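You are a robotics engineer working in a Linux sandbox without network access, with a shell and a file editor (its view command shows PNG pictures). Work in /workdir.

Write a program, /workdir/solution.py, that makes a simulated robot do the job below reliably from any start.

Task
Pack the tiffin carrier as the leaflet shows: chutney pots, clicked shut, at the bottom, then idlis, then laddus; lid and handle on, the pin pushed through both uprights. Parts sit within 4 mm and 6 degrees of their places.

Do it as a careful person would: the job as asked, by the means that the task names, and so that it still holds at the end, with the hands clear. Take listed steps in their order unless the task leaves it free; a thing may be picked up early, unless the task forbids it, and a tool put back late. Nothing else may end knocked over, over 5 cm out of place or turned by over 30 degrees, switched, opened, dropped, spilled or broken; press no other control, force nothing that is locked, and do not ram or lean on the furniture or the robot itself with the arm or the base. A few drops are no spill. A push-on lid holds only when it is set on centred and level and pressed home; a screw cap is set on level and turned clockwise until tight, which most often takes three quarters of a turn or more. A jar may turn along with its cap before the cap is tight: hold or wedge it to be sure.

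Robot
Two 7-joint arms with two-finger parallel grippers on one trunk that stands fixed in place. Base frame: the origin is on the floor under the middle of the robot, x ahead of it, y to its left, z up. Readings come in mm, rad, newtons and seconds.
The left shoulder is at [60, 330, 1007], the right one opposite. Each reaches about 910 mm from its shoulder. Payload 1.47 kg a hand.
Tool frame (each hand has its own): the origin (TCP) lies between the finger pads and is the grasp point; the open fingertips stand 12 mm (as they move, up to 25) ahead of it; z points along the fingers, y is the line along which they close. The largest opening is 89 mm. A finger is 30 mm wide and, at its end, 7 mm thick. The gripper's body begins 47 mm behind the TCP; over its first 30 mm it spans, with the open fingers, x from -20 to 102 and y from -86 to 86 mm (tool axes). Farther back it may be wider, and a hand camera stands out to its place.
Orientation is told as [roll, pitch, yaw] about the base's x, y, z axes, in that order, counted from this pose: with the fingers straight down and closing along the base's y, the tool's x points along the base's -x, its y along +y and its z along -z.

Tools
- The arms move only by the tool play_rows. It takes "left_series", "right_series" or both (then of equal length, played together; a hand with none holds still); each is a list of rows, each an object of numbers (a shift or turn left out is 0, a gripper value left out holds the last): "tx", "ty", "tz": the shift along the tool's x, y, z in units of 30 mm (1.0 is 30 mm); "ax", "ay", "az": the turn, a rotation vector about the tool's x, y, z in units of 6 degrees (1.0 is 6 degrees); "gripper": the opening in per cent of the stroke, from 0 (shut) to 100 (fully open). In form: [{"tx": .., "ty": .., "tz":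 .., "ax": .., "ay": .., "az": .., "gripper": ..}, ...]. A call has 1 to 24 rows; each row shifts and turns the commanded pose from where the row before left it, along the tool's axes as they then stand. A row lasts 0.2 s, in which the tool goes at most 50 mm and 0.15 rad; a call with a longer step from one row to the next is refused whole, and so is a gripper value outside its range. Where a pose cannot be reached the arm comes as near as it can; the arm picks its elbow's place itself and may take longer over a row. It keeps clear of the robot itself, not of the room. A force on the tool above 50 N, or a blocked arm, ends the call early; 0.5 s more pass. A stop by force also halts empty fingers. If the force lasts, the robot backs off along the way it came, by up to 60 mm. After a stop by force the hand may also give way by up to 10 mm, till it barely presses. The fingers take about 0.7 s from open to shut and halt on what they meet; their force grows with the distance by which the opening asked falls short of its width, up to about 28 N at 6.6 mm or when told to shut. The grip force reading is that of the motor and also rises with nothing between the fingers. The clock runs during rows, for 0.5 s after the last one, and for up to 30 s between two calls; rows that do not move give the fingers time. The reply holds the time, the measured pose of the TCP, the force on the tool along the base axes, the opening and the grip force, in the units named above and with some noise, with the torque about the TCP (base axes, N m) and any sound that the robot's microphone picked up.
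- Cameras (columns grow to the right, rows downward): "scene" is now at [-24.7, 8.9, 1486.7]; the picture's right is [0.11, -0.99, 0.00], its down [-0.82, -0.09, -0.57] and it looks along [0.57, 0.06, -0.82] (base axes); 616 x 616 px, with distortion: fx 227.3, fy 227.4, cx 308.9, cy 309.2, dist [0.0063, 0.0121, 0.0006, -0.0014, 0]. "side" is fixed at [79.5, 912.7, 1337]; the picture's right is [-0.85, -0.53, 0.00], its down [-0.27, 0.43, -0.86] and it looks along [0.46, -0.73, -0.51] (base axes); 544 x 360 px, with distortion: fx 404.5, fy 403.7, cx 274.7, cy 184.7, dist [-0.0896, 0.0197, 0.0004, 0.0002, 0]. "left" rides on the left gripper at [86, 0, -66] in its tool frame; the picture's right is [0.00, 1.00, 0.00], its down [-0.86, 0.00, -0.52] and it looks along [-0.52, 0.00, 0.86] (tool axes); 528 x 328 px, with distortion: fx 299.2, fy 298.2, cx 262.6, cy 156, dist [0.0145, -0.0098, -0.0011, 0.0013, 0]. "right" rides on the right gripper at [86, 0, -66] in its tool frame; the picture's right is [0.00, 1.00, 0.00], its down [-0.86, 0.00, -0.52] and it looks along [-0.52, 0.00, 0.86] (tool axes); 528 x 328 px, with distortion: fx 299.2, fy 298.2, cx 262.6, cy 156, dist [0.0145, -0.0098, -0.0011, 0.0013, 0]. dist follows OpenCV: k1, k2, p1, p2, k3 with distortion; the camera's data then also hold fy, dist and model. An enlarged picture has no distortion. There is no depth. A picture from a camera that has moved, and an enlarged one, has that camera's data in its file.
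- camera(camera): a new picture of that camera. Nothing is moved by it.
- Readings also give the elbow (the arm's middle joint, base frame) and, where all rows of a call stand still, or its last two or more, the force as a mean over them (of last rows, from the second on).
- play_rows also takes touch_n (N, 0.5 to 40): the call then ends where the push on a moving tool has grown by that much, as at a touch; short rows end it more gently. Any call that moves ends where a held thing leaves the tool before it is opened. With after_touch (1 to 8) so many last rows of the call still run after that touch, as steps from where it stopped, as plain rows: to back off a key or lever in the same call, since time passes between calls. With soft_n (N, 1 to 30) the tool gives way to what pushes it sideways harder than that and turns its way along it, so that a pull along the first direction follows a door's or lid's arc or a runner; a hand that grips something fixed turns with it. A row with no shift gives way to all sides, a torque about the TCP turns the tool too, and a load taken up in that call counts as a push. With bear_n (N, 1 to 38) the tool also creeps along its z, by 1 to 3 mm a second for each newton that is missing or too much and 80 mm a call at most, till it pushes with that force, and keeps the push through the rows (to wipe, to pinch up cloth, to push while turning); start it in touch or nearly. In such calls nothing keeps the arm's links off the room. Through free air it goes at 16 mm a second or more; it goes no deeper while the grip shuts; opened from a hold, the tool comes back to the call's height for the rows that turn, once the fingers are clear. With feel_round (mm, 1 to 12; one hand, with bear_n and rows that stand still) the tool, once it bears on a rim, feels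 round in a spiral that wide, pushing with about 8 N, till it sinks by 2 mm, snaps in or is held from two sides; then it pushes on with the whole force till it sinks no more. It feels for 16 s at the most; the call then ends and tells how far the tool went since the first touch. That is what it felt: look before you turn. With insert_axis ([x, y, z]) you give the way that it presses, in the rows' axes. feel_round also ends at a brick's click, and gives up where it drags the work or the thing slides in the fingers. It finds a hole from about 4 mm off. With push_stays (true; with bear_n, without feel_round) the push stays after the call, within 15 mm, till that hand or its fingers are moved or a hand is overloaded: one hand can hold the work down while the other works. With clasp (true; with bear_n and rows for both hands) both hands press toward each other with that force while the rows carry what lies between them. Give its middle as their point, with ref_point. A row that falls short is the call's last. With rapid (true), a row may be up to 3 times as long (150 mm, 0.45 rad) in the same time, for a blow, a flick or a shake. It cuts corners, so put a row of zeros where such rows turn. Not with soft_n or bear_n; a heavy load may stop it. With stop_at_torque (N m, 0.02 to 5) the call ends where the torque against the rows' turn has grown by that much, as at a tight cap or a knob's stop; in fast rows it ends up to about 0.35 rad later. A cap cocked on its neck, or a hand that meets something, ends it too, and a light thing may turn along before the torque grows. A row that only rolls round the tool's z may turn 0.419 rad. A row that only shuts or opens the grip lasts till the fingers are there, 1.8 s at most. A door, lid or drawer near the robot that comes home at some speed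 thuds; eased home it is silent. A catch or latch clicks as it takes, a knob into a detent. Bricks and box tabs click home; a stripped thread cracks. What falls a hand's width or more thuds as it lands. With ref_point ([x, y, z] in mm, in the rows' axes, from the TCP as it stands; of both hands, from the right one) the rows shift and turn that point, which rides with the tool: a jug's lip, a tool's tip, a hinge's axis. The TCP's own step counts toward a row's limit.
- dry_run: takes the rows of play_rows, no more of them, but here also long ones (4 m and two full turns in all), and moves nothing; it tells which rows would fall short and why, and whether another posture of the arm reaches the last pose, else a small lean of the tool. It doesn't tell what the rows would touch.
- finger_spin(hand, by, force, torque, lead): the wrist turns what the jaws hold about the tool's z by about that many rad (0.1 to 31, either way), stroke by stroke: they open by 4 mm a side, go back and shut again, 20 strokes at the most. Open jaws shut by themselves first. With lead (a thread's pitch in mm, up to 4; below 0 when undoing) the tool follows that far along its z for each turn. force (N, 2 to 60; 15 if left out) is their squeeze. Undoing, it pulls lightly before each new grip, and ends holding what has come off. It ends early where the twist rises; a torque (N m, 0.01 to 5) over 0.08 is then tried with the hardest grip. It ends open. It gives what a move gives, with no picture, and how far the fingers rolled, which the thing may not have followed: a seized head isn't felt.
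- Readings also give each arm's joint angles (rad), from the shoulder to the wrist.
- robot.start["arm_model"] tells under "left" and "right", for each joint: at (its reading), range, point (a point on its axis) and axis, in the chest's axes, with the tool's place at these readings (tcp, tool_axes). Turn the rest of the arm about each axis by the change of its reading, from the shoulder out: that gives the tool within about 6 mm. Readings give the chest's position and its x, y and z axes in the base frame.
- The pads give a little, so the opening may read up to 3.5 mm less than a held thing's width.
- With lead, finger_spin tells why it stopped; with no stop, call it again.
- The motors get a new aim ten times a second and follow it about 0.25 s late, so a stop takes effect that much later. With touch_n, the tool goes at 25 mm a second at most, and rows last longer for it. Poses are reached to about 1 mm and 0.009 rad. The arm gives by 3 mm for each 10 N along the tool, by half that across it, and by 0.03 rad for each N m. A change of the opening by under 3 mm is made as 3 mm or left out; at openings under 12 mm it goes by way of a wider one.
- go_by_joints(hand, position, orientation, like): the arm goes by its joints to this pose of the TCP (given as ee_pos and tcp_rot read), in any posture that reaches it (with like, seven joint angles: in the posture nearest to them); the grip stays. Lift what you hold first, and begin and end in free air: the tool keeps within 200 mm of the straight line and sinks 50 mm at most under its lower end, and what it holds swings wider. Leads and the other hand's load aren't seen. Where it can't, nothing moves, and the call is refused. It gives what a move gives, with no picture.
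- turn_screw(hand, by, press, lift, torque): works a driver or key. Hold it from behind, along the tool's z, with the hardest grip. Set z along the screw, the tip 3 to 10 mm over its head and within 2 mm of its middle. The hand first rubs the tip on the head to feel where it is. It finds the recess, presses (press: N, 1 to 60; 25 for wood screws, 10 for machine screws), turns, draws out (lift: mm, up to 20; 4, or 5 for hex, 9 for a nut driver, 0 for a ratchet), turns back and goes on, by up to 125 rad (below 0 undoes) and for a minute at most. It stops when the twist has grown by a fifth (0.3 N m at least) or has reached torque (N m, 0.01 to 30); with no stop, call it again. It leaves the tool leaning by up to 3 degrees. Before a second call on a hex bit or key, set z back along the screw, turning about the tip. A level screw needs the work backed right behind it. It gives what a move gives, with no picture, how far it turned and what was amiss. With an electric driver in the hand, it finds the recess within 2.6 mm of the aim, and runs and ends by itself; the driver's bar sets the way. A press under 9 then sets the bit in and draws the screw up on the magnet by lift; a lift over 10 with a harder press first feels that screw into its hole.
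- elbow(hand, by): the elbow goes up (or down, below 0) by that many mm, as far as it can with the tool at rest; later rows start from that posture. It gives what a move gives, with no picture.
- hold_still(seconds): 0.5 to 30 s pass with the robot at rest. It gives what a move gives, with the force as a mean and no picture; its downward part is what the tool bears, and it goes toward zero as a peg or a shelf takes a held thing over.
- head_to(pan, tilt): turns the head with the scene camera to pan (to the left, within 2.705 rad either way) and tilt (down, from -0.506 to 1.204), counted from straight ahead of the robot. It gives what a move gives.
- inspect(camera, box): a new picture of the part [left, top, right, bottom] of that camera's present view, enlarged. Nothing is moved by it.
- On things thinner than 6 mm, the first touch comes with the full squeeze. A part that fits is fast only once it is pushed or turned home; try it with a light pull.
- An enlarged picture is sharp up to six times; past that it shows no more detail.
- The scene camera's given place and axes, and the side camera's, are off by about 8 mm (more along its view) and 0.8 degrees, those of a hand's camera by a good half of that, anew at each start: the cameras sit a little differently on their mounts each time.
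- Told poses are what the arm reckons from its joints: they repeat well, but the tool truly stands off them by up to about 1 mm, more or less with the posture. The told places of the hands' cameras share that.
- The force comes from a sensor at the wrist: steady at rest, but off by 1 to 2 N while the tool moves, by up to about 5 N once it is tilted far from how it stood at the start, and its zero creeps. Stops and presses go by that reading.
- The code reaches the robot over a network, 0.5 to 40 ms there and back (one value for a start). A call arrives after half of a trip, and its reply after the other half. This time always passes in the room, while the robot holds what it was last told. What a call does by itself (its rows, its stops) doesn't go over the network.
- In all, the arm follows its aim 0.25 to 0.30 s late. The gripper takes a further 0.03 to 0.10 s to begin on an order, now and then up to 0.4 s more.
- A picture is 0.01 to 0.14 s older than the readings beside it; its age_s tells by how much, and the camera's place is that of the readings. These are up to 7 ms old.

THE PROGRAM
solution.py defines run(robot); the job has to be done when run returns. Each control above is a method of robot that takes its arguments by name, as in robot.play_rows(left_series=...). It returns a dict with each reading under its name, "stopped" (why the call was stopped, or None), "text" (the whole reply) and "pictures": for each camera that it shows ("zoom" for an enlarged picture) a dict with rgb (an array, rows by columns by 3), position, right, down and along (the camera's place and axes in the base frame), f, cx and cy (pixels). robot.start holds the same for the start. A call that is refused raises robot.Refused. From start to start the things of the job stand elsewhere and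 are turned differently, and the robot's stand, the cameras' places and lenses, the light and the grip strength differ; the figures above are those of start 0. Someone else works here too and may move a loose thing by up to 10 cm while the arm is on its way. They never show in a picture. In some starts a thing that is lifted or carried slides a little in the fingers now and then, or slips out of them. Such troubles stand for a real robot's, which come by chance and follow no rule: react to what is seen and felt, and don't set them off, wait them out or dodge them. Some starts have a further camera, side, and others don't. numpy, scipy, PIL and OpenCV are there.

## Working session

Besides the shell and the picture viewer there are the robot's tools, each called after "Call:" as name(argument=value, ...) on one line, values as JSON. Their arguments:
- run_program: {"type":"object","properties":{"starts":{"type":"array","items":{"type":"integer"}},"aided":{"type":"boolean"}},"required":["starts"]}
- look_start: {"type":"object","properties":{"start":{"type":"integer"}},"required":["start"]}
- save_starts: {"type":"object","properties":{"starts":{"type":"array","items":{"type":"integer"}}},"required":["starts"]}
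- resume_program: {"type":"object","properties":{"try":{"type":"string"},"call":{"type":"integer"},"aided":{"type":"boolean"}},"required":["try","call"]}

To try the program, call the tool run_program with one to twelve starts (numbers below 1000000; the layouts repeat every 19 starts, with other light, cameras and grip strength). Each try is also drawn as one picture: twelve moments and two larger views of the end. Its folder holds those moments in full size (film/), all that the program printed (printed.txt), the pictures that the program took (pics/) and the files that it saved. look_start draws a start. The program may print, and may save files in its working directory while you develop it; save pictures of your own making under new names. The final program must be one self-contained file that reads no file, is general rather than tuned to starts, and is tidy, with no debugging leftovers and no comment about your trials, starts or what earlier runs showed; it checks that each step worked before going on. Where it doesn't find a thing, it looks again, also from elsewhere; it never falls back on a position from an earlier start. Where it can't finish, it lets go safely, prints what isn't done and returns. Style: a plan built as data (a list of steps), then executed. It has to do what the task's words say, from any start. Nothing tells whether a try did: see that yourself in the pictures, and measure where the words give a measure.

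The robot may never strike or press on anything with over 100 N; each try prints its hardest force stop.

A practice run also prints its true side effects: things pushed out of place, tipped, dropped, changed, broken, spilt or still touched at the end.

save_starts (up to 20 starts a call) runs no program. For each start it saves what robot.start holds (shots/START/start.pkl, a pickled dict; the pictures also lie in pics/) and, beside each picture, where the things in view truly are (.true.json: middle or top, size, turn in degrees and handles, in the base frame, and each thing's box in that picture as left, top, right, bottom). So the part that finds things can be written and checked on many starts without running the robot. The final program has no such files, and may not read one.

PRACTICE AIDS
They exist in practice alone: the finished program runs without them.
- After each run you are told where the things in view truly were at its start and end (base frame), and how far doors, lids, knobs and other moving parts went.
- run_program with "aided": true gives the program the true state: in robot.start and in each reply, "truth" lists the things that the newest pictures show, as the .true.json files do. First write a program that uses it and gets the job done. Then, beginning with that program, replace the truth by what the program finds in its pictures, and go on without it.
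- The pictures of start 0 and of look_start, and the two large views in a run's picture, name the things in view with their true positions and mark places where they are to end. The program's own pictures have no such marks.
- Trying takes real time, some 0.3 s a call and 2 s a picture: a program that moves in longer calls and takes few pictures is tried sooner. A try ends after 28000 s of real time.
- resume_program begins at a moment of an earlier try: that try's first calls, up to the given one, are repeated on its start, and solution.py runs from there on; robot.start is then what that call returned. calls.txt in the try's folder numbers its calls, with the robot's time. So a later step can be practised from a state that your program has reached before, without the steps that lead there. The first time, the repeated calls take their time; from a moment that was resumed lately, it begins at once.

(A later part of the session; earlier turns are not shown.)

```bash
cd /workdir; cat src/d_scan.py; cat src/e_world.py
```

```text
# ---------------------------------------------------------------- finding things

@dataclass(eq=False)
class Thing:
    kind: str
    pose: Pose
    packed: bool = False                       # it is part of the carrier
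    checked: bool = False                      # it has been seen to sit in its place there
    shut: bool = False                         # a pot whose cap has clicked

    @property
    def solids(self):
        return [self.pose(cloud) for cloud in SOLIDS[self.kind]]

    @property
    def footprint(self):
        return cv2.convexHull(np.vstack(self.solids)[:, :2].astype(np.float32))

    def gap_to(self, place):
        """How far a place lies outside of the thing, seen from above."""
        return -cv2.pointPolygonTest(self.footprint, (float(place[0]), float(place[1])), True)


@dataclass(frozen=True)
class Sign:
    """The patch of colour that gives a kind of thing away."""
    colour: str
    half_size: tuple                           # a radius, or half a length and half a width
    height: float
    count: int = 1                             # how many such things there are
    yaws: tuple = (0,)                         # how the patch may be turned
    doubt: tuple = (8.0, 0.0)                  # how far off (mm, degrees) the patch may tell the pose
    origin: tuple = (0, 0, 0)                  # the thing's origin, from the table under the patch
    sure: float = 0.5                          # the share of its outline that has to lie on edges


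SIGNS = {
    "leaflet": Sign("pale", (16, LEAFLET[1]), 0, yaws=tuple(range(-30, 31, 3)), doubt=(10, 4), origin=(-16, 0, 0), sure=0.4),
    "tray": Sign("tray", TRAY[:2], TRAY[2], yaws=tuple(range(0, 180, 6)), doubt=(8, 4), sure=0.2),
    "tin": Sign("pale", (56,), TIN_HEIGHT, 3, doubt=(12, 90)),
    "lid": Sign("pale", (58,), 6, doubt=(12, 0), sure=0.55),
    "frame": Sign("pale", (60,), FRAME_FLOOR, doubt=(12, 90), sure=0.55),
    "cap": Sign("cap", (25,), 5, 3),
    "laddu": Sign("laddu", (19,), 21, 3, origin=(0, 0, TRAY_FLOOR)),
    "idli": Sign("pale", (24,), 16, 3, origin=(0, 0, TRAY_FLOOR), sure=0.65),
    "handle": Sign("black", (30, 10), BAR_HEIGHT, yaws=tuple(range(0, 180, 10)), doubt=(21, 12), sure=0.45),
    "pot": Sign("pot", (20,), POT_HEIGHT, 3, doubt=(5, 0), sure=0.25),
    "pin": Sign("black", (9,), 16, doubt=(9, 180), origin=(0, 0, 16), sure=0.5),
    "upturned pot": Sign("pale", (POT_FOOT,), POT_HEIGHT, 0, sure=0.52),
    "tipped pot": Sign("pale", (15,), 40, 0, doubt=(12, 180), sure=0.55),
    "tipped handle": Sign("black", (30, 10), 12, 0, yaws=tuple(range(0, 180, 10)), doubt=(9, 180), sure=0.6),
}


def colour_chart(views, chart, colour, z):
    """Where that colour lies at height z, and where any of the views sees."""
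    seen = np.array([view.from_above(chart, z, view.clear) for view in views])
    found = np.array([view.from_above(chart, z, view.coloured(colour)) for view in views])
    return found.sum(0) / (seen.sum(0) + 1e-3) * seen.max(0), seen.max(0)


def table_top(views, z):
    """The corners of the table's top, as far as the views show it."""
    chart = Chart([100, -900], [1000, 900], 4.0)
    green = (colour_chart(views, chart, "table", z)[0] > 0.5).astype(np.uint8)
    patches = cv2.findContours(cv2.morphologyEx(green, cv2.MORPH_OPEN, disc_kernel(2)),
                               cv2.RETR_EXTERNAL, cv2.CHAIN_APPROX_NONE)[0]
    if not patches:
        raise Trouble("the table is not in sight")
    hull = cv2.convexHull(max(patches, key=cv2.contourArea))
    return chart.place(hull[:, 0], z)


def patches(views, sign, top, most):
    """Poses over the table at which a patch of the sign's colour and shape shows, the best first."""
    chart, z = Chart(top.min(0) - 40, top.max(0) + 40, 2.0 if min(sign.half_size) < 15 else 3.0), top[0, 2]
    found, seen = colour_chart(views, chart, sign.colour, z + sign.height)
    ticks = chart.scale * np.arange(-(n := int(np.linalg.norm(sign.half_size) / chart.scale) + 5), n + 1)
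    cells, scores = np.dstack(np.meshgrid(ticks, ticks)), []
    for yaw in sign.yaws:
        flat = np.abs(cells @ turned(yaw)[:2, :2])
        outside = (np.linalg.norm(flat, axis=-1, keepdims=True) if len(sign.half_size) == 1 else flat) - sign.half_size
        inner, outer = (cv2.filter2D(found, -1, kernel) / np.maximum(cv2.filter2D(seen, -1, kernel), 0.6 * kernel.sum())
                        for kernel in (np.float32(outside.max(-1) < 0), np.float32(np.abs(outside.max(-1) - 7) < 5)))
        scores.append(inner - 0.7 * outer)
    over_table = cv2.fillConvexPoly(np.zeros(chart.shape, np.uint8), np.int32((top[:, :2] - chart.low) / chart.scale), 1)
    away_from_ends = cv2.erode(over_table, np.ones((1 + 2 * int(sign.height / chart.scale), 1)))
    best, poses = np.max(scores, 0) * away_from_ends, []
    while len(poses) < most and best.max() > 0.2:
        row, column = np.unravel_index(best.argmax(), best.shape)
        yaw = sign.yaws[np.argmax([score[row, column] for score in scores])]
        poses.append(standing(chart.place([column, row], z), yaw) * Pose(sign.origin))
        cv2.circle(best, (int(column), int(row)), int(1.3 * max(sign.half_size) / chart.scale), 0, -1)
    return poses


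def best_view(views, points):
    return max(views, key=lambda view: view.shows(points).mean() / view.grain(points.mean(0)) ** 0.2)


def colour_share(views, kind, pose):
    """How much of the thing's telling patch has its colour, as far as it is in view."""
    sign = SIGNS[kind]
    spots = pose(0.6 * square(1.0, 0.25) * [sign.half_size[0], sign.half_size[-1], 0] + sign.height * UP - sign.origin)
    coloured = sum(sample(view.coloured(sign.colour), view.pixels(spots)).sum() for view in views)
    return (coloured + 1) / (sum(view.shows(spots).sum() for view in views) + 1)


def centre(views, outline, pose, reach):
    """Fits a round outline that lies within reach of that pose, at its height; in doubt it has not moved."""
    view, step = best_view(views, pose(outline(1e4 * UP)[:, :3])), float(np.clip(reach / 5, 1.5, 3.0))
    shifts = square(reach, step)
    found = search(view, outline, [pose], shifts[np.linalg.norm(shifts, axis=1) < reach + 4.0], step)
    found = search(view, outline, [found], square(step, step / 3), step / 3)
    near, far = (fit(views, outline, start, UNTURNED, step / 1.5) for start in (pose, found))
    return near if near[1] > far[1] - 0.045 and near[2] > 0.5 * far[2] else far


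def locate(views, kind, pose, reach, turn):
    """Measures a thing that lies within reach (mm) and turn (degrees) of that pose; also returns how sure that is."""
    outline, view = OUTLINES[kind], best_view(views, pose(np.vstack(SOLIDS[kind])[::10]))
    step = float(np.clip(reach / 5, 1.5, 3.0))
    if kind in ROUND:
        pose, support, share = centre(views, outline, pose, reach)
    elif kind in TWO_PARTS:
        pose, support, _ = centre(views, TWO_PARTS[kind][0], pose, reach)
        if support < 0.4:
            return pose, 0.0
        pose, support, share = fit(views, outline, search(view, TWO_PARTS[kind][1], spun(pose, turn)), ON_TABLE, 1.5)
    else:
        pose, support, share = fit(views, outline, search(view, outline, spun(pose, turn), square(reach, step), step), ON_TABLE)
    return pose, support * min(1.0, 4 * share * len(views), 4 * colour_share(views, kind, pose))


def in_fingers(view, kind, pose, pivot):
    """Measures a held thing, which may have slid or have turned about the pivot's y; also returns how sure that is."""
    outline, freedom = OUTLINES[kind], np.array([3, 1, 3, {"tin": 1, "handle": 4}.get(kind, 0), 8, kind not in ROUND])
    turns = [pivot * Pose([0, 0, 0], turned(pitch=pitch, roll=roll)) * pivot.inverse() * pose
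             for pitch in range(-24, 25, 4) for roll in ((-4, 0, 4) if kind == "handle" else (0,))]
    far = search(view, outline, turns, square(9.0, 1.5, [pivot.R[:, 0], UP]))
    unmoved, near, far = (fit([view], outline, start, free, 1.5, 0.4, pivot) for start, free in (
        (pose, freedom * (1, 1, 0, 1, kind not in SMALL, 1)), (pose, freedom), (far, freedom)))
    moved = far if far[1] > near[1] + 0.05 else near
    slight = (moved[0] * pose.inverse())(pivot.p)[2] > pivot.p[2] - 2.0 and moved[0].angle_to(pose) < 3.0
    found, support, _ = unmoved if slight or moved[1] < unmoved[1] + (0.06 if kind in SMALL else 0.15) else moved
    return found, support * min(1.0, 4 * colour_share([view], kind, found))


def lying_pin(beside, above, pose):
    """Measures the pin from two sides; it may lie lower or higher than that pose, and tipped."""
    pose = search(above, shaft_outline, spun(pose, 6.0, 0.5), square(15.0, 0.75, [pose.R[:, 1]]), 0.75)
    pitches = [pose * Pose([0, 0, 0], turned(pitch=pitch)) for pitch in np.arange(-15, 15.1, 0.5)]
    pose = search(beside, shaft_outline, pitches, square(15.0, 0.75, [unit(above.camera.p - pose([75, 0, 0]))]), 0.75)
    pose = search(above, pin_outline, [pose], square(15.0, 0.75, [pose.R[:, 0]]), 0.75)
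    pose, support, _ = fit([beside, above], pin_outline, pose, (3, 3, 3, 0, 3, 2), 1.5)
    if support < 0.4:
        raise Trouble("the pin is not seen clearly")
    return pose


def scan(views, top, wanted, known=()):
    """The things that the views show over top, besides the known ones; wanted tells how many of each kind."""
    def vacant(pose):
        return all(other.gap_to(pose.p) > 0 for other in [*known, *things]
                   if other.kind != "tray" and (other.kind != "tin" or kind not in SMALL))

    def candidates(form):
        sign = SIGNS[form]
        guesses = patches(views, sign, top, count + (5 if sign.colour in ("pale", "black") else 1))
        located = (locate(views, form, guess, *sign.doubt) for guess in guesses if vacant(guess))
        return [(sureness - sign.sure, Thing(form, pose)) for pose, sureness in located if sureness > sign.sure]

    things = []
    for kind, count in wanted.items():
        found = [candidate for form in forms_of(kind) if count for candidate in candidates(form)]
        for _, thing in sorted(found, key=lambda candidate: -candidate[0]):
            if count and vacant(thing.pose):
                things.append(thing)
                count -= 1
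                for view in views if kind == "leaflet" else ():
                    view.hide(thing.solids, 3.0)
    return things
# ---------------------------------------------------------------- the cameras and what they have seen

TABLE_HEIGHT = 740.0                           # a first guess; the calibration measures it
HEAD_TURN = {"pan": 0.1, "tilt": 0.95}
TABLE_STRIPS = [block([230, y0, TABLE_HEIGHT], [930, y1, TABLE_HEIGHT], 400) for y0, y1 in ((-660, -160), (-220, 300), (240, 760))]
CALIBRATION_LOOKS = ((380, 60, 0), (370, 60, 20), (370, 180, 20), (390, 180, 0), (370, 300, 20), (380, 300, 0))
MARGINS = {"frame": 2.0, "tin": 0.1, "leaflet": 8.0, "wall": 8.0}            # that the hand keeps from these things
INWARD = {"pot": 2.0, "cap": 3.0, "idli": 3.0}                   # off the tin's wall, while passing its rim


class Eyes:
    """Takes enlarged pictures, and knows how each camera sits and how it shows the table."""

    def __init__(self, robot):
        self.robot, self.lenses = robot, dict(robot.start["pictures"])
        self.mounting, self.tint, self.head = {}, {}, None

    def take(self, camera, box=None, **corrections):
        rows, columns = self.lenses[camera]["rgb"].shape[:2]
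        box = [0, 0, columns, rows] if box is None else [int(round(side)) for side in box]
        picture = self.robot.inspect(camera=camera, box=box)["pictures"]["zoom"]
        return View({**picture, **corrections}, self.mounting.get(camera), self.tint.get(camera))

    def box_round(self, camera, where, points):
        """The part of a camera's view that just holds the points, with the camera at that pose."""
        lens = self.lenses[camera]
        size = np.array(lens["rgb"].shape[1::-1], float)
        local = (where * self.mounting.get(camera, Pose([0, 0, 0]))).inverse()(points)
        spots = np.array([lens["cx"], lens["cy"]]) + lens["f"] * local[:, :2] / np.maximum(local[:, 2:], 1.0)
        low, high = np.clip(spots.min(0), 0, size), np.clip(spots.max(0), 0, size)
        half = size * np.clip(((high - low) / size).max(), 1 / 6, 1.0) / 2
        middle = np.clip((low + high) / 2, half, size - half)
        return [*(middle - half), *(middle + half)]

    def by_head(self, points):
        """The head camera's picture of the points."""
        if self.head is None:
            self.robot.head_to(**HEAD_TURN)
            self.robot.hold_still(seconds=1.0)
            self.head = self.take("scene").told
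        return self.take("scene", self.box_round("scene", self.head, points))

    def by_hand(self, arm, points=None, box=None):
        """A hand camera's picture of the points, or of a box of its view, with the fingers left out."""
        arm.rest()                             # a picture is a little older than the readings beside it
        part = box if points is None else self.box_round(arm.side, arm.pose * LENS, points)
        view = self.take(arm.side, part, position=arm.pose(LENS.p))
        view.tool, view.opening = view.told * LENS.inverse(), arm.width
        if box is None:
            view.hide([view.tool(block(*corners, 100)) for corners in finger_boxes(arm.width)], 0.5)
        return view

    def learn_tint(self, camera, views):
        self.tint[camera] = table_colour([view.rgb for view in views])
        for view in views:
            view.table = self.tint[camera]

    def calibrate(self, arm, target):
        """Calibrates an arm's camera over a spot of the table. Returns the views and the table's height."""
        views, fingers = [], None
        for distance, yaw, lean in CALIBRATION_LOOKS[::1 if arm.twist(arm.pose) < 0 else -1]:
            arm.roam(viewpoint(target, distance, yaw, lean), opening=60.0)
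            views.append(self.by_hand(arm, box=[44, 0, 484, 273]))
            fingers = fingers or self.by_hand(arm, box=[114, 140, 414, 328])
        self.learn_tint(arm.side, views)
        self.mounting[arm.side], height = calibrate_hand(views, fingers, target)
        return views, height


def surround(clouds, margin):
    """The points of these clouds, spread out by a margin."""
    return np.vstack([cloud + margin * heading(angle) for cloud in clouds for angle in range(0, 360, 60)])


def solids_of(things):
    return [solid for thing in things for solid in thing.solids]


class World:
    """The table and the things on it."""

    def __init__(self, top):
        self.top, self.things = top, []
        self.wall = Thing("wall", standing([600, top[:, 1].min() + 5.0, self.z]))

    @property
    def z(self):
        return self.top[0, 2]

    def loose(self, kind):
        return [thing for thing in self.things if thing.kind == kind and not thing.packed]

    def fallen(self, kind):
        return [thing for form in forms_of(kind)[1:] for thing in self.loose(form)]

    def packed(self, *kinds):
        return [thing for thing in self.things if thing.packed and (not kinds or thing.kind in kinds)]

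    @property
    def frame(self):
        return self.packed("frame")[0]

    @property
    def tier(self):
        """The uppermost of the frame, the tins in it and the lid."""
        return max(self.packed("frame", "tin", "lid"), key=lambda thing: thing.pose.p[2])

    @property
    def contents(self):
        """What is to be seen in the uppermost tin."""
        covered = [self.pot_at(cap.pose) for cap in self.packed("cap")]
        return [thing for thing in self.packed(*SMALL) if thing.pose.p[2] > self.tier.pose.p[2] and thing not in covered]

    @property
    def missing(self):
        """How many of each kind are not accounted for."""
        return {kind: sign.count - sum(thing.kind in forms_of(kind) for thing in self.things)
                for kind, sign in SIGNS.items() if kind not in FALLEN}

    @property
    def skyline(self):
        return self.z + (FRAME_HEIGHT + 34.0 if self.packed("handle") else FRAME_HEIGHT)

    def floor_at(self, place):
        return self.z + TRAY_FLOOR * any(tray.gap_to(place) < 0 for tray in self.loose("tray"))

    def from_wall(self, place):
        return place[1] - self.wall.pose.p[1]

    def obstacles(self, place, but=None):
        """The things round a place, the nearest first: the points of each, and the margin to keep from them."""
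        found = []
        for thing in [*self.things, self.wall]:
            cloud = np.vstack(thing.solids)
            cloud = cloud[np.linalg.norm((cloud - place)[:, :2], axis=1) < 100.0 + 1.2 * (cloud[:, 2] - place[2])]
            if len(cloud) and thing is not but:
                found.append((cloud, MARGINS.get(thing.kind, 0.0)))
        return sorted(found, key=lambda entry: np.linalg.norm(entry[0] - place - 40.0 * UP, axis=1).min())

    def room_chart(self, but):
        """A chart of how far each spot of the table lies from its edge and from all things but these."""
        chart = Chart(self.top.min(0) - 10, self.top.max(0) + 10, 2.0)
        free = cv2.fillConvexPoly(np.zeros(chart.shape, np.uint8), np.int32((self.top[:, :2] - chart.low) / 2.0), 1)
        for thing in self.things:
            if thing not in but:
                cv2.fillConvexPoly(free, np.int32(np.round((thing.footprint - chart.low) / 2.0)), 0)
        room = 2.0 * cv2.distanceTransform(free, cv2.DIST_L2, 5)
        return lambda places: sample(room, (np.asarray(places)[..., :2] - chart.low) / 2.0)

    # ---- places in the carrier

    def seat(self, step):
        """Where a step's thing belongs. A tin has some play in the frame, and what lies in it shares a part of that."""
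        play = (self.tier.pose.p - self.frame.pose.p) * [1, 1, 0]
        return self.frame.pose.shifted(0.6 * play * (step.kind in SMALL)) * step.spot

    def inward(self, kind, place):
        return INWARD.get(kind, 0.0) * heading(bearing(self.tier.pose.p - place.p))

    def pot_at(self, place):
        return min(self.packed("pot"), key=lambda pot: apart(pot.pose.p, place.p))

    def room_for_cap(self, pot):
        """The spot near a pot's middle at which a cap best clears its neighbours and the tin's wall."""
        def away(thing):
            return np.linalg.norm((spots - thing.pose.p)[:, :2], axis=1)

        spots = pot.pose.p + square(3.0, 0.15)
        gaps = [away(other) - 2 * CAP_RADIUS for other in self.packed("pot") if other is not pot]
        gaps = np.array([TIN_INNER - CAP_RADIUS - away(self.tier), *gaps])
        return spots[np.argmin(0.3 * away(pot) ** 2 + np.sum(np.minimum(gaps - 1.0, 0) ** 2, 0)), :2]

    # ---- measuring

    def note(self, thing, pose):
        """Notes where a thing is; a shut pot goes with its cap."""
        if thing.kind == "cap" and thing.packed and (pot := self.pot_at(pose)).shut:
            pot.pose = standing([*pose.p[:2], pot.pose.p[2]])
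        thing.pose = pose

    def find(self, view, thing, reach=8.0, turn=6.0, needed=0.3):
        """Measures a thing near where it was, or, with no reach, anywhere in its tin. Returns whether it was seen."""
        pose = thing.pose if reach else Pose([*self.tier.pose.p[:2], thing.pose.p[2]], thing.pose.R)
        if thing.packed and thing.kind in SMALL:
            limit = apart(pose.p, view.camera.p) + 10.0 if reach else np.inf
            view = view.without(solids_of(other for other in self.contents if other is not thing
                                          and other.pose.p[2] > pose.p[2] - 2 and apart(other.pose.p, view.camera.p) < limit), 0.5)
            view.confine(self.tier.pose(circle(TIN_INNER - 1.0, TIN_HEIGHT)))
            view.by_hue = thing.kind != "cap"
        pose, sureness = locate([view], thing.kind, pose, reach or 36.0, turn)
        seen = sureness > max(needed, 0.6 * SIGNS[thing.kind].sure)
        if seen:
            self.note(thing, pose)
        return seen

    def move_carrier(self, thing, pose):
        """Notes that a packed thing is now at that pose, and all others with it."""
        change = standing(pose.p, pose.yaw) * standing(thing.pose.p, thing.pose.yaw).inverse()
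        for other in self.packed():
            other.pose = change * other.pose

    def measure_carrier(self, views, reach=6.0, turn=4.0):
        """Measures the carrier's place by its uppermost tier, then its turn. Returns whether it was there."""
        outline = {"frame": disc_outline, "tin": rim_outline, "lid": lid_outline}[self.tier.kind]
        bared = [view.without(solids_of(self.packed("handle", "pin")), 0.5) for view in views]
        pose, support, share = centre(bared, outline, self.tier.pose, reach)
        if support < (0.3 if reach < 20.0 else 0.4) or share * len(views) < 0.15:
            return False
        self.move_carrier(self.tier, pose)
        by_plate = any(handle.checked for handle in self.packed("handle"))
        measure, views = (self.measure_plate, views) if by_plate else (self.measure_uprights, bared)
        return measure(views, turn, 0.32) or measure(views, 90.0, 0.45) or measure(views, turn, 0.22)

    def measure_uprights(self, views, turn, needed):
        """Measures the frame by its uprights, as far as they are in view. Returns False if they are seen not to be there."""
        tier, frame = self.tier, self.frame
        above = FRAME_FLOOR if tier is frame else tier.pose.p[2] - self.z + (TIN_HEIGHT if tier.kind == "tin" else 6.0)
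        outline, pose = functools.partial(upright_outline, above=above, crest=4.5), frame.pose
        tops = [pose(block([x, -7, 174], [x, 7, FRAME_HEIGHT])) for x in (-UPRIGHT, UPRIGHT)]
        shows_turn = tier is frame or all(best_view(views, top).shows(top).mean() > 0.4 for top in tops)
        play = np.array([1.0, 0.35]) * (0.01 if tier is frame else 1.0)          # of the frame round its tier
        if shows_turn:
            turns = spun(Pose([*tier.pose.p[:2], self.z], pose.R), turn, 0.8)
            pose = search(best_view(views, np.vstack(tops)), outline, turns, square(2.0, 1.0, (play * pose.R[:, :2]).T), 1.0)
        pose, support, share = fit(views, outline, pose, (*play, 0, 0, 0, 3.0 if shows_turn else 0.01), reach=1.3)
        if share * len(views) < 0.25:
            return turn < 90.0
        if support > needed:
            self.move_carrier(frame, Pose(frame.pose.p, pose.R))
            frame.pose = pose
        return support > needed or not shows_turn

    def measure_plate(self, views, turn, needed):
        """Measures the carrier by its handle's plate, whose slots hold the uprights. Returns whether that was seen."""
        handle, frame = self.packed("handle")[0], self.frame
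        views = [view.without(handle.solids[1:] + solids_of(self.packed("pin")), 0.5) for view in views]
        pose = search(best_view(views, handle.solids[0]), plate_outline, spun(handle.pose, turn, 1.0), square(2.0, 1.0), 1.0)
        pose, support, _ = fit(views, plate_outline, pose, (2, 2, 0, 0, 0, 3), reach=1.2)
        if support > needed:
            self.move_carrier(handle, pose)
            frame.pose = standing([*pose.p[:2], self.z], frame.pose.yaw + wrap(pose.yaw - frame.pose.yaw, 180))
        return support > needed

    def measure_lugs(self, view):
        """Measures how the uppermost tin is turned."""
        tin, view = self.tier, view.without(self.frame.solids[1:], 0.5)
        near, far = (fit([view], lug_outline, pose, (0, 0, 0, 0, 0, 2), 1.5)
                     for pose in (tin.pose, search(view, lug_outline, spun(tin.pose, 45.0, 1.0))))
        tin.pose = (far if far[1] > max(near[1] + 0.1, 0.4) else near)[0]

    def take_in(self, views):
        """Adds the missing things that the views show."""
        for view in views:
            view.hide(solids_of(self.packed() + self.loose("leaflet")), 2.0)
        for thing in scan(views, self.top, self.missing, self.things):
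            thing.packed = thing.kind == "frame"
            self.things.append(thing)
        for tray, kind in itertools.product(self.loose("tray"), SMALL):
            for thing in self.loose(kind):
                thing.pose = Pose([*thing.pose.p[:2], self.floor_at(thing.pose.p)], tray.pose.R)
```

```bash
cd /workdir; cat src/f_plan.py; sed -n 285,306p src/g_job.py; cat dev/harness.py
```

```text
# ---------------------------------------------------------------- planning grasps

EASY_REACH = 620.0                             # from a shoulder, seen from above
CARRIER_YAW = -90.0                            # the pin then goes in from the right
ALL_ROUND = tuple(range(0, 360, 15))
MOST_TILT = 55.0                               # of the tool, with the hand still clear of the table
TIPPING = 72.0                                 # a pot that is set down tipped so far drops onto its next side


@dataclass(frozen=True)
class Grip:
    """How a kind of thing is held."""
    width: float
    height: float                              # of the grasp point, over the thing's origin
    tips: float                                # how far the fingertips reach past the grasp point
    stations: tuple = ((0, 0, 0),)             # x and y of the grasp point, and the tool's yaw
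    spins: tuple = ALL_ROUND                   # turns that leave the thing as it was
    leans: tuple = (0, -4, 4, -8, 8, -12, 12, -16, 16, -22, 22)
    rolls: tuple = (0,)
    shifts: tuple = (0,)                       # of the fingers along their own width
    ground: float = -99.0                      # the fingertips' corners stay above this height
    least: float = -99.0                       # and still reach this far past the grasp point
    room: float = 16.0                         # the fingers come down this much wider than the thing
    release: float = 16.0                      # and let go this much wider

    def holds(self, over_floor=0.0):
        """The ways to hold a thing that lies so high over the table or the tray, as the tool's pose in its frame."""
        tips = square(1.0, 1.0) * [15.0, (self.width + self.room) / 2 + 6.7, 0] + tip_ahead(self.width) * UP
        for (x, y, yaw), lean, roll, shift in itertools.product(self.stations, self.leans, self.rolls, self.shifts):
            hold = tool_pose([x, y, self.height], yaw, lean, roll) * Pose([shift, 0, self.tips - tip_ahead(self.width)])
            lift = max(0.0, max(self.ground, 0.8 - over_floor) - hold(tips)[:, 2].min())
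            if self.tips - lift > self.least:
                yield hold.raised(lift)


FACETS = 90.0 + 11.25 * np.arange(-2.5, 3)     # a tin's wall is made of flat strips; the fingers take one by its middle
RIM_STATIONS = tuple((*(56.2 * heading(azimuth))[:2], azimuth + side) for azimuth in FACETS for side in (-90, 90))
EITHER_WAY = ((0, 0, 0), (0, 0, 180))
GRIPS = {
    "frame": Grip(3, 162, 14, ((UPRIGHT, 0, 90), (UPRIGHT, 0, -90)), (0, 180), (0, -10, 10, -20, 20), room=26),
    "tin": Grip(5.2, 36, 12, RIM_STATIONS, (0, 180), (0, -10, 10, -20, 20), room=22),
    "pot": Grip(44, 22, 8, shifts=(-3, 3), release=4),
    "cap": Grip(49.5, 4, 3, shifts=(-3, 3), ground=0.8, room=14, release=3.6),
    "idli": Grip(48, 13, 7, spins=tuple(range(0, 360, 36)), shifts=(-2.5, 2.5), ground=4, room=9, release=4),
    "laddu": Grip(38, 17, 7, spins=tuple(range(0, 360, 36)), shifts=(-4, 4), room=10, release=4),
    "lid": Grip(48, 15, 3.5, leans=(0, -6, 6, -12, 12), ground=10),
    "handle": Grip(18, BAR_HEIGHT, 15, spins=(0, 180), leans=(0, -10, 10), rolls=(0, -10, 10, -20, 20), room=20),
    "pin": Grip(16, 0, 13, ((-5, 0, 180),), (0,), (0, -10, 10, -20, 20), (0, -10, 10, -20, 20), least=3.5, room=18, release=12),
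    "upturned pot": Grip(44, 18, 8, EITHER_WAY, leans=(0, -22, -30, 45)),
    "tipped pot": Grip(44, POT_RADIUS, 8, EITHER_WAY, (0,), (0, -22, -30, 45)),
    "tipped handle": Grip(18, BAR_RADIUS, 7, EITHER_WAY, (0,), (0, -10, 10), room=20),
}


@dataclass
class Move:
    """One thing's way from where it is to a place."""
    arm: Arm
    thing: Thing
    grasp: Pose                                # the tool in the thing's frame
    opening: float                             # of the fingers as they come down on it
    place: Pose
    spin: Pose                                 # the thing in the frame of its place
    cost: float


def clearance(tool, boxes, cloud):
    """How far the points stay from these boxes of the tool frame; below 0 some lie inside."""
    local = np.float32(tool.R.T @ (cloud - tool.p).T)
    local = local[:, np.all((local.T > boxes[:, 0].min(0) - 20) & (local.T < boxes[:, 1].max(0) + 20), 1)]
    if local.size == 0:
        return 20.0
    middles, halves = np.float32(boxes.mean(1)).T, np.float32(boxes[:, 1] - boxes[:, 0]).T / 2
    outside = np.abs(local[:, None] - middles[..., None]) - halves[..., None]
    deepest = float(outside.max(0).min())
    return deepest if deepest < 0 else float(np.sqrt(np.sum(np.maximum(outside, 0) ** 2, 0).min()))


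@functools.lru_cache(maxsize=32)
def hand_boxes(opening):
    return np.vstack([finger_boxes(opening), BODY_BOXES])


def cruising(world, tool, load=None):
    """The tool's pose raised till the fingers, and a load given in the tool frame, pass over everything."""
    points = block([-16, -40, 0], [16, 40, 25], 100) if load is None else np.vstack([load, [0, 0, 25]])
    return tool.raised(world.skyline + 13.0 - tool(points)[:, 2].min())


def off_wall(world, arm, tool):
    """The tool's pose, swung about the shoulder till the arm has room to turn without its elbow meeting the wall."""
    swings = [tool] + [arm.swung(tool, UP, angle) for angle in range(3, 46, 3)]
    return next((pose for pose in swings if world.from_wall(pose.p) > 380.0 or pose.p[2] > world.z + WALL_HEIGHT), swings[-1])


def reaches(world, arm, tool):
    """How easily an arm reaches a pose with its wrist clear of the wall: below 0 it does not."""
    return min(arm.slack(tool), 2 * (world.from_wall(tool([0, 0, -WRIST_BACK])) - WRIST_BULGE - 10.0))


def crowding(tool, boxes, obstacles, give=0.0):
    """How tight it is for the hand among the obstacles, of which those without a margin may give way by so much."""
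    cost = 0.0
    for cloud, margin in obstacles:
        gap = clearance(tool, boxes, cloud) - margin
        if gap < (0.0 if margin else -give):
            return np.inf
        cost += max(0.0, 8.0 / (gap + 2.0) - 0.5) if gap > 0 else 3.5 - 3.0 * gap
    return cost


def straining(world, arm, tool, load, obstacles):
    """How hard it is for an arm to come down to a tool pose with that load; infinite where it cannot."""
    slack = min(reaches(world, arm, tool), arm.slack(tool.raised(LIFT)))
    if slack < 3.0 or tool.tilt > MOST_TILT:
        return np.inf
    high, cost = cruising(world, tool, load), 40.0 / (slack + 5.0)
    inward = arm.within_reach(high).p - high.p
    if not inward.any():
        return cost
    boxes = np.vstack([hand_boxes(60.0), [[load.min(0), load.max(0)]]])
    return cost + 0.02 * np.linalg.norm(inward) + crowding(tool.raised(LIFT + 10).shifted(inward), boxes, obstacles)


def plan_move(world, arms, thing, place, failed=()):
    """The least awkward way to bring a thing to a place in one grasp, or None; it shuns tool poses that have failed."""
    def cheapest(pose, turns, opening, obstacles, give, budget):
        """For each arm, the cost and the turn of the best way to hold the thing at that pose."""
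        choice, boxes = {arm: (budget[arm], None) for arm in arms if budget[arm] > 0}, hand_boxes(opening)
        for turn in (Pose([0, 0, 0], pose.R.T @ turned(angle) @ pose.R) for angle in turns if choice):
            tool = pose * turn * hold
            tight = crowding(tool, boxes, obstacles, give)
            tight += sum(2.0 for other in failed if apart(tool.p, other.p) < 20.0 and tool.angle_to(other) < 7.0)
            for arm in (arm for arm in choice if tight < choice[arm][0]):
                cost = tight + straining(world, arm, tool, load, obstacles)
                choice[arm] = (cost, turn) if cost < choice[arm][0] else choice[arm]
        return {arm: found for arm, found in choice.items() if found[1]}

    grip, best = GRIPS[thing.kind], None
    at_pick, at_place = world.obstacles(thing.pose.p, thing), world.obstacles(place.p, thing)
    if thing.kind in INWARD and world.frame.gap_to(place.p) < 0:
        at_place.append((np.vstack(world.frame.solids[1:]) - world.inward(thing.kind, place), 1.0))
    spins = ALL_ROUND if thing.kind in ROUND or place.tilt > 45.0 else grip.spins
    opening, give = (grip.width + grip.release, 2.5) if thing.packed else (grip.width + grip.room, 0.5)
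    arms = [arm for arm in arms if max(apart(pose.p, arm.shoulder) for pose in (thing.pose, place)) < 860.0]
    for hold in grip.holds(thing.pose.p[2] - world.floor_at(thing.pose.p)):
        load, ceiling = hold.inverse()(np.vstack(SOLIDS[thing.kind])[::5]), best.cost if best else 1e3
        base = {arm: 0.08 * hold.tilt + 0.01 * max(0.0, apart(thing.pose.p, arm.shoulder) - 500.0) for arm in arms}
        budget = {arm: ceiling - base[arm] for arm in arms}
        placing = cheapest(place, spins, grip.width + grip.release, at_place, 2.5, budget)
        budget = {arm: ceiling - base[arm] - placing[arm][0] if arm in placing else 0.0 for arm in arms}
        for arm, (picking, at) in cheapest(thing.pose, grip.spins, opening, at_pick, give, budget).items():
            cost = base[arm] + placing[arm][0] + picking
            if best is None or cost < best.cost:
                best = Move(arm, thing, at * hold, opening, place, placing[arm][1] * at.inverse(), cost)
    return best


def free_spots(world, arms, thing):
    """Places on the table where a thing could be set down to be taken anew, the best first."""
    places = world.frame.pose.p + square(300, 20)
    room = world.room_chart([thing])(places) - np.linalg.norm(np.vstack(SOLIDS[thing.kind])[:, :2], axis=1).max()
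    stretch = np.array([max(apart(place, arm.shoulder) for arm in arms) for place in places])
    costs = np.maximum(stretch - EASY_REACH, 0) + 3 * np.maximum(30 - room, 0) + 0.1 * np.linalg.norm(places - thing.pose.p, axis=1)
    return [standing(places[k], CARRIER_YAW).raised(14.0 * (thing.kind == "pin")) for k in np.argsort(costs) if room[k] > 8.0]


def plan_tipping(world, arms, pot):
    """A move that sets a fallen pot down so far tipped that it ends a quarter turn nearer to upright; or None."""
    tipped = Pose([0, 0, 0], turned(pitch=-TIPPING))
    cloud = tipped(SOLIDS[pot.kind][0])
    resting = tipped.shifted([-cloud[:, 0].mean(), 0, -cloud[:, 2].min()])
    moves = [plan_move(world, arms, pot, spot * resting) for spot in free_spots(world, arms, pot)[:40:4]]
    return min(filter(None, moves), key=lambda move: move.cost, default=None)


def plan_toppling(world, arms, handle):
    """An arm, and the poses between which its shut fingers draw the upper edge of a fallen handle's plate over; or None."""
    edge, best = standing((handle.pose * FALLEN[handle.kind][1])([0, -15, 0]), handle.pose.yaw), (np.inf, None)
    if world.room_chart([handle])(edge(block([-69, -36, 0], [69, 0, 0]))).min() < 3.0:
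        return None
    for arm, end, yaw in itertools.product(arms, (-63, 63), (-90, 90)):
        start, goal = (edge * tool_pose([end, y, tip_ahead(0.0)], yaw) for y in (0, -32))
        low = goal.raised(world.z + 3.0 - edge.p[2])
        if (slack := min(reaches(world, arm, tool) for tool in (start.raised(LIFT), low))) > 3.0:
            cost = 40.0 / slack + sum(crowding(tool, hand_boxes(0), world.obstacles(tool.p, handle)) for tool in (start, low))
            best = (cost, (arm, start, goal)) if cost < best[0] else best
    return best[1]


def carrier_spot(world, arms, shunned=None):
    """Where the carrier should stand for both hands to work on it, away from a shunned spot; the way has to be free."""
    start = world.frame.pose.p
    room = world.room_chart(world.packed())
    places = start + square(200, 5)
    ways = start + np.linspace(0, 1, 25)[:, None, None] * (places - start)
    radius = 68.0 if world.packed("tin") else 64.5
    free = room(ways).min(0) >= min(radius + 4.0, room(start[None])[0] - 0.5)
    costs = sum(np.maximum(np.linalg.norm((places - arm.shoulder)[:, :2], axis=1) - EASY_REACH, 0) ** 2 / 50 for arm in arms)
    costs += np.maximum(radius + 25 - room(places), 0) ** 2 / 20 + 0.05 * np.linalg.norm(places - start, axis=1)
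    costs[len(places) // 2] -= 12.0
    if shunned is not None:
        gaps = np.linalg.norm((ways - shunned)[..., :2], axis=-1)
        costs += 20.0 * (np.maximum(190.0 - gaps[-1], 0) + gaps[0] - gaps.min(0))
    return standing(places[np.where(free, costs, np.inf).argmin()], CARRIER_YAW)


def plan_carry(world, arms, goal):
    """The arm, its hold on an upright, and the carrier's poses on the way to goal; or None."""
    start, grip, best = world.frame.pose, GRIPS["frame"], (np.inf, None)
    obstacles = [np.vstack(thing.solids) for thing in world.things if not thing.packed]
    for turn in [wrap(goal.yaw - start.yaw + half) for half in ((0,) if world.packed("pot") else (0, 180))]:
        rows = max(np.linalg.norm(goal.p - start.p) / 10.0, abs(turn) / 4.0)
        way = [standing(start.p + s * (goal.p - start.p), start.yaw + s * turn) for s in [0, *gently(rows)]]
        for arm, hold, spin in itertools.product(arms, grip.holds(), grip.spins):
            hold = standing([0, 0, 0], spin) * hold
            tools = [pose * hold for pose in way]
            slack = min(reaches(world, arm, tool) for tool in [*tools[::2], tools[0].raised(40), tools[-1].raised(40)])
            cost = 40.0 / (slack + 5.0) + 0.15 * hold.tilt + 0.01 * abs(turn) if slack > 3.0 else np.inf
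            if cost < best[0] and min(clearance(tool, hand_boxes(30), c) for tool in tools[::3] for c in obstacles) > 8.0:
                best = (cost, (arm, hold, way))
    return best[1]


def vantages(world, arms, target, distance, yaws=range(0, 360, 20), leans=(20,)):
    """Arms and tool poses from which a hand camera sees a target; first those that are near and easy to reach."""
    found = []
    for arm, yaw, lean in itertools.product(arms, yaws, leans):
        pose = viewpoint(target, distance, yaw, lean)
        slack = reaches(world, arm, pose)
        if slack > 8.0 and cruising(world, pose).p[2] < pose.p[2]:
            way = 0.3 * np.linalg.norm(pose.p - arm.aim.p) + 0.5 * abs(arm.twist(pose) - arm.twist(arm.aim))
            found.append((way + 1000.0 / slack, arm, pose))
    return [entry[1:] for entry in sorted(found, key=lambda entry: entry[0])]
            raise Trouble(f"no hand can stand up the {thing.kind}")
        action(way)
        self._survey()

    def empty_hands(self):
        """Lifts the hands out of where they are, and puts back what they hold."""
        for arm in self.arms:
            arm.aim = arm.pose
            if self.world and self.world.packed() and arm.aim.p[2] < self.world.skyline + 20.0:
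                if self._load_of(arm) is None and arm.squeeze > 0.5:
                    arm.grip(arm.width + 6.0, wait=1)
                arm.follow(arm.route(arm.within_reach(arm.aim.raised(30.0)), speed=80.0))
        if self.load and self._holding():
            self.load.droop = 10.0 if self.load.thing.kind in SMALL else 45.0
            self._set_down(self.load.thing.pose)
        elif self.load:
            self.lost_at = self.load.arm.pose(self.load.inside.p)
        self.load = None

    def recover(self):
        """Gets ready for another try."""
        self.empty_hands()

# ======== development only ========
import re,pickle,time,sys,os,traceback
np.set_printoptions(precision=1,suppress=True,linewidth=200)
LOG=open('log.txt','w'); VIEWS=[]; STATE={}; KIN=[]
def log(*a): print(*a,file=LOG,flush=True)
def dump(name,v):
    pickle.dump(dict(rgb=v.rgb.astype(np.uint8),C=v.camera.p,R=v.camera.R,tC=v.told.p,tR=v.told.R,f=v.f,c=v.centre,tool=(v.tool.p,v.tool.R) if v.tool is not None else None,opening=v.opening,table=v.table,clear=v.clear,fits=getattr(v,'fits',{}),world=getattr(v,'world',None),truth=getattr(v,'truth',None),args=getattr(v,'args',None)),open(name+'.pkl','wb'))
def snap(job): return [(t.kind,t.pose.p.copy(),t.pose.R.copy(),t.packed) for t in job.world.things] if job.world else None
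def flush():
    os.makedirs('v',exist_ok=True)
    for v in VIEWS: dump('v/%03d'%v.n,v)
    del VIEWS[:]; pickle.dump(dict(calls=KIN,start={k:v for k,v in STATE['job'].eyes.robot.start.items() if k!='pictures'}),open('kin.pkl','wb'))
class Spy:
    def __init__(s,r): s.r=r; s.start=r.start; s.Refused=r.Refused; s.n=0; s.truth=None; s.t=0
    def __getattr__(s,name):
        def f(**k):
            s.n+=1; r=getattr(s.r,name)(**k); s.t=r.get('t',s.t)
            if 'truth' in r: s.truth=r['truth']
            t=[l[:75] for l in r['text'].split('\n') if not l.startswith(('left_','right_','chest','head','t:','left joints','right joints','hardest press','stops so far'))]
            t=[re.sub(r'\((left|right) hand\): |the force on the tool changed by as much.*','',l) for l in t]
            h='left' if 'left_series' in k or k.get('hand')=='left' else 'right' if 'right_series' in k or k.get('hand')=='right' else None
            o={a:b for a,b in k.items() if 'series' not in a}
            if h: KIN.append(dict(n=s.n,name=name,h=h,rows=k.get(h+'_series'),q=r[h+'_joint angles'],elbow=r[h+'_elbow'],p=r[h+'_ee_pos'],rot=r[h+'_tcp_rot'],stopped=r['stopped']))
            if h: log(s.n,name[:4],h[0],len(k.get(h+'_series',[])),o or '','t',r['t'],np.array(r[h+'_ee_pos']),np.degrees(r[h+'_tcp_rot'])[::-1],'F',np.array(r[h+'_force']),'w',r[h+'_width'],r[h+'_gripper_force'],'E%d,%d,%d'%tuple(r[h+'_elbow']),t or '')
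            elif name=='hold_still': log(s.n,'hold',r['left_force'],r['left_gripper_force'],r['right_force'],r['right_gripper_force'],t or '')
            elif name!='inspect': log(s.n,name,o)
            return r
        return f
_take=Eyes.take
def take(s,camera,box=None,**k):
    v=_take(s,camera,box,**k); v.n=s.robot.n; v.fits={}; v.truth=s.robot.truth; v.world=snap(STATE['job']); VIEWS.append(v); log(v.n,'PIC',camera); return v
Eyes.take=take
_bh=Eyes.by_hand
def bh(s,arm,*a,**k):
    v=_bh(s,arm,*a,**k); log(v.n,'PIC aim',v.tool.p-arm.aim.p); return v
Eyes.by_hand=bh
_fit=fit
def versus(p,name):
    T=STATE['job'].eyes.robot.truth
    if not T: return ''
    T=T['things'] if isinstance(T,dict) else T; q=p([74.5,0,0]) if name[:3] in('pin','sha') else p.p
    t=min(T,key=lambda t:np.linalg.norm(np.array([*t['centre'][:2],t['foot_top_z'][0]])-q)); e=q-[*t['centre'][:2],t['foot_top_z'][0]]
    return f"ERR {t['name'].split()[-1]} {e} {wrap(p.yaw-t['yaw'],180):.0f} tilt {t['tilt']}" if np.linalg.norm(e)<25 else ''
def fit(views,outline,pose,freedom,reach=2.5,leeway=0.6,pivot=None):
    p,su,sh=_fit(views,outline,pose,freedom,reach,leeway,pivot); name=getattr(outline,'__name__',None) or outline.func.__name__
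    if not {'scan','in_fingers'}&{f.name for f in traceback.extract_stack(limit=9)}:
        log('    fit',name[:-8] or name,p.p,'yaw %.1f tilt %.1f'%(p.yaw,p.tilt),'d',p.p-pose.p,'sup %.2f share %.2f'%(su,sh),versus(p,name))
        for v in views:
            if hasattr(v,'fits'): v.fits[name,sys._getframe(1).f_code.co_name]=p(outline(p.inverse()(v.camera.p))[:,:3])
    return p,su,sh
_if=in_fingers
def in_fingers(view,kind,pose,pivot):
    p,su=_if(view,kind,pose,pivot); view.fits[kind+'_held','']=p(OUTLINES[kind](p.inverse()(view.camera.p))[:,:3])
    view.args=dict(kind=kind,pose=(pose.p,pose.R),pivot=(pivot.p,pivot.R),out=(p.p,p.R))
    log('    held',kind,'moved',pivot.R.T@(p.p-pose.p),'turn',np.degrees(pivot.R.T@Rotation.from_matrix(p.R@pose.R.T).as_rotvec()),'sure %.2f'%su,versus(p,kind),'WAS',versus(pose,kind)[4:]); return p,su
_ck=Job._near_seat
def ck(s,step):
    r=_ck(s,step); thing=s.placed[step]
    T=s.eyes.robot.truth; w=s.world; seat=w.seat(step)
    msg=['  CHECK' if step is STATE['step'] else '  check',step.name,'seen',seat.inverse()(thing.pose.p)]
    if T:
        T=T['things'] if isinstance(T,dict) else T; F=[t for t in T if 'frame' in t['name']]; q=thing.pose([74.5,0,0]) if step.kind=='pin' else thing.pose.p
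        at=lambda t:np.array([*t['centre'][:2],t['foot_top_z'][0]]); t=min(T,key=lambda t:np.linalg.norm(at(t)-q))
        if F:
            f=standing(at(F[0]),w.frame.pose.yaw+wrap(F[0]['yaw']-w.frame.pose.yaw,180)); msg+=['TRUE',(f*step.spot).inverse()(at(t)),'yaw %.1f'%wrap(t['yaw']-f.yaw,180),'tilt',t['tilt']]
    log(*msg,'' if r else 'FAR'); return r
Job._near_seat=ck
_feel=Arm.feel
def feel(s,*a,**k):
    r=_feel(s,*a,**k); log('    short %.1f'%r); return r
Arm.feel=feel
_pm=plan_move
def plan_move(world,arms,thing,place,failed=()):
    t=time.process_time(); m=_pm(world,arms,thing,place,failed)
    log('  plan',thing.kind,thing.pose.p,m and (m.arm.side,tool_angles(thing.pose*m.grasp),tool_angles(place*m.spin*m.grasp),round(m.cost,1)),round(time.process_time()-t,1),'s'); return m
Plan=plan_move
_co=attempt
def attempt(job,step,after_trouble):
    STATE['job']=job; STATE['step']=step; r=job.eyes.robot; k=ALL.index(step); log('=====',k,step.name,'try',job.tries[step],'call',r.n,'t',r.t,'cpu',round(time.process_time()))
    if job.world and not job.tries[step]: pickle.dump(dict(things=snap(job),shut=[t.shut for t in job.world.things],placed={ALL.index(a):job.world.things.index(b) for a,b in job.placed.items()},top=job.world.top,mounting={k:(m.p,m.R) for k,m in job.eyes.mounting.items()},tint=job.eyes.tint,head=(job.eyes.head.p,job.eyes.head.R),lenses={k:{a:(np.zeros(np.shape(b),bool) if a=='rgb' else b) for a,b in l.items()} for k,l in job.eyes.lenses.items()},call=r.n,arms=[(a.shoulder,a.sense) for a in job.arms]),open('state%02d.pkl'%k,'wb'))
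    try: return _co(job,step,after_trouble)
    finally: flush()
_hv=Job._hover
def hv(s,arm,*a,**k):
    d=s.load and DROP.pop(s.load.thing.kind,None)
    if d is not None and d!='over': arm.go(arm.within_reach(arm.aim.raised(d))); log('DROP'); arm.grip(arm.width+25,wait=3); arm.grip(0,wait=3); raise Trouble('dropped on purpose')
    _hv(s,arm,*a,**k)
    if d=='over': log('DROP'); arm.grip(arm.width+25,wait=3); arm.grip(0,wait=3); raise Trouble('dropped on purpose')
Job._hover=lambda s,arm,*a,**k: hv(s,arm,*a,**k) if s.load and s.load.thing.kind in DROP else _hv(s,arm,*a,**k)
ALL=list(PLAN); FAULTS=(Trouble,)
_ti=Trouble.__init__
def ti(s,*a): _ti(s,*a); log('!!! TROUBLE',*a)
Trouble.__init__=ti
_run=run
def run(robot):
    robot=Spy(robot)
    if not RESUME:
        if STOP: del PLAN[STOP:]
        return _run(robot)
    job=Job(robot); d=pickle.load(open(RESUME,'rb')); k=int(RESUME[-6:-4])
    job.world=World(d['top']); job.world.things=[Thing(a,Pose(p,R),b) for a,p,R,b in d['things']]
    job.eyes.mounting={c:Pose(*m) for c,m in d['mounting'].items()}; job.eyes.tint=d['tint']; job.eyes.head=Pose(*d['head']); job.eyes.lenses=d['lenses']
    for t,b in zip(job.world.things,d.get('shut') or [t.kind=='pot' and k>8 for t in job.world.things]): t.shut=b
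    for t in job.world.things: t.checked=t.packed
    job.arms[1].ledge=np.array([d['top'][:,1].min(),TABLE_HEIGHT+WALL_HEIGHT])
    job.placed={ALL[a]:job.world.things[b] for a,b in d.get('placed',{}).items()}; job.done=set(ALL[:k])
    if 'lost' in DROP: job.lost_at=np.array(DROP['lost'],float); job.tries[ALL[k]]=1; STATE['job']=job; job.recover()
    print([s.name for s in carry_out(job,PLAN[:STOP or None])])
```

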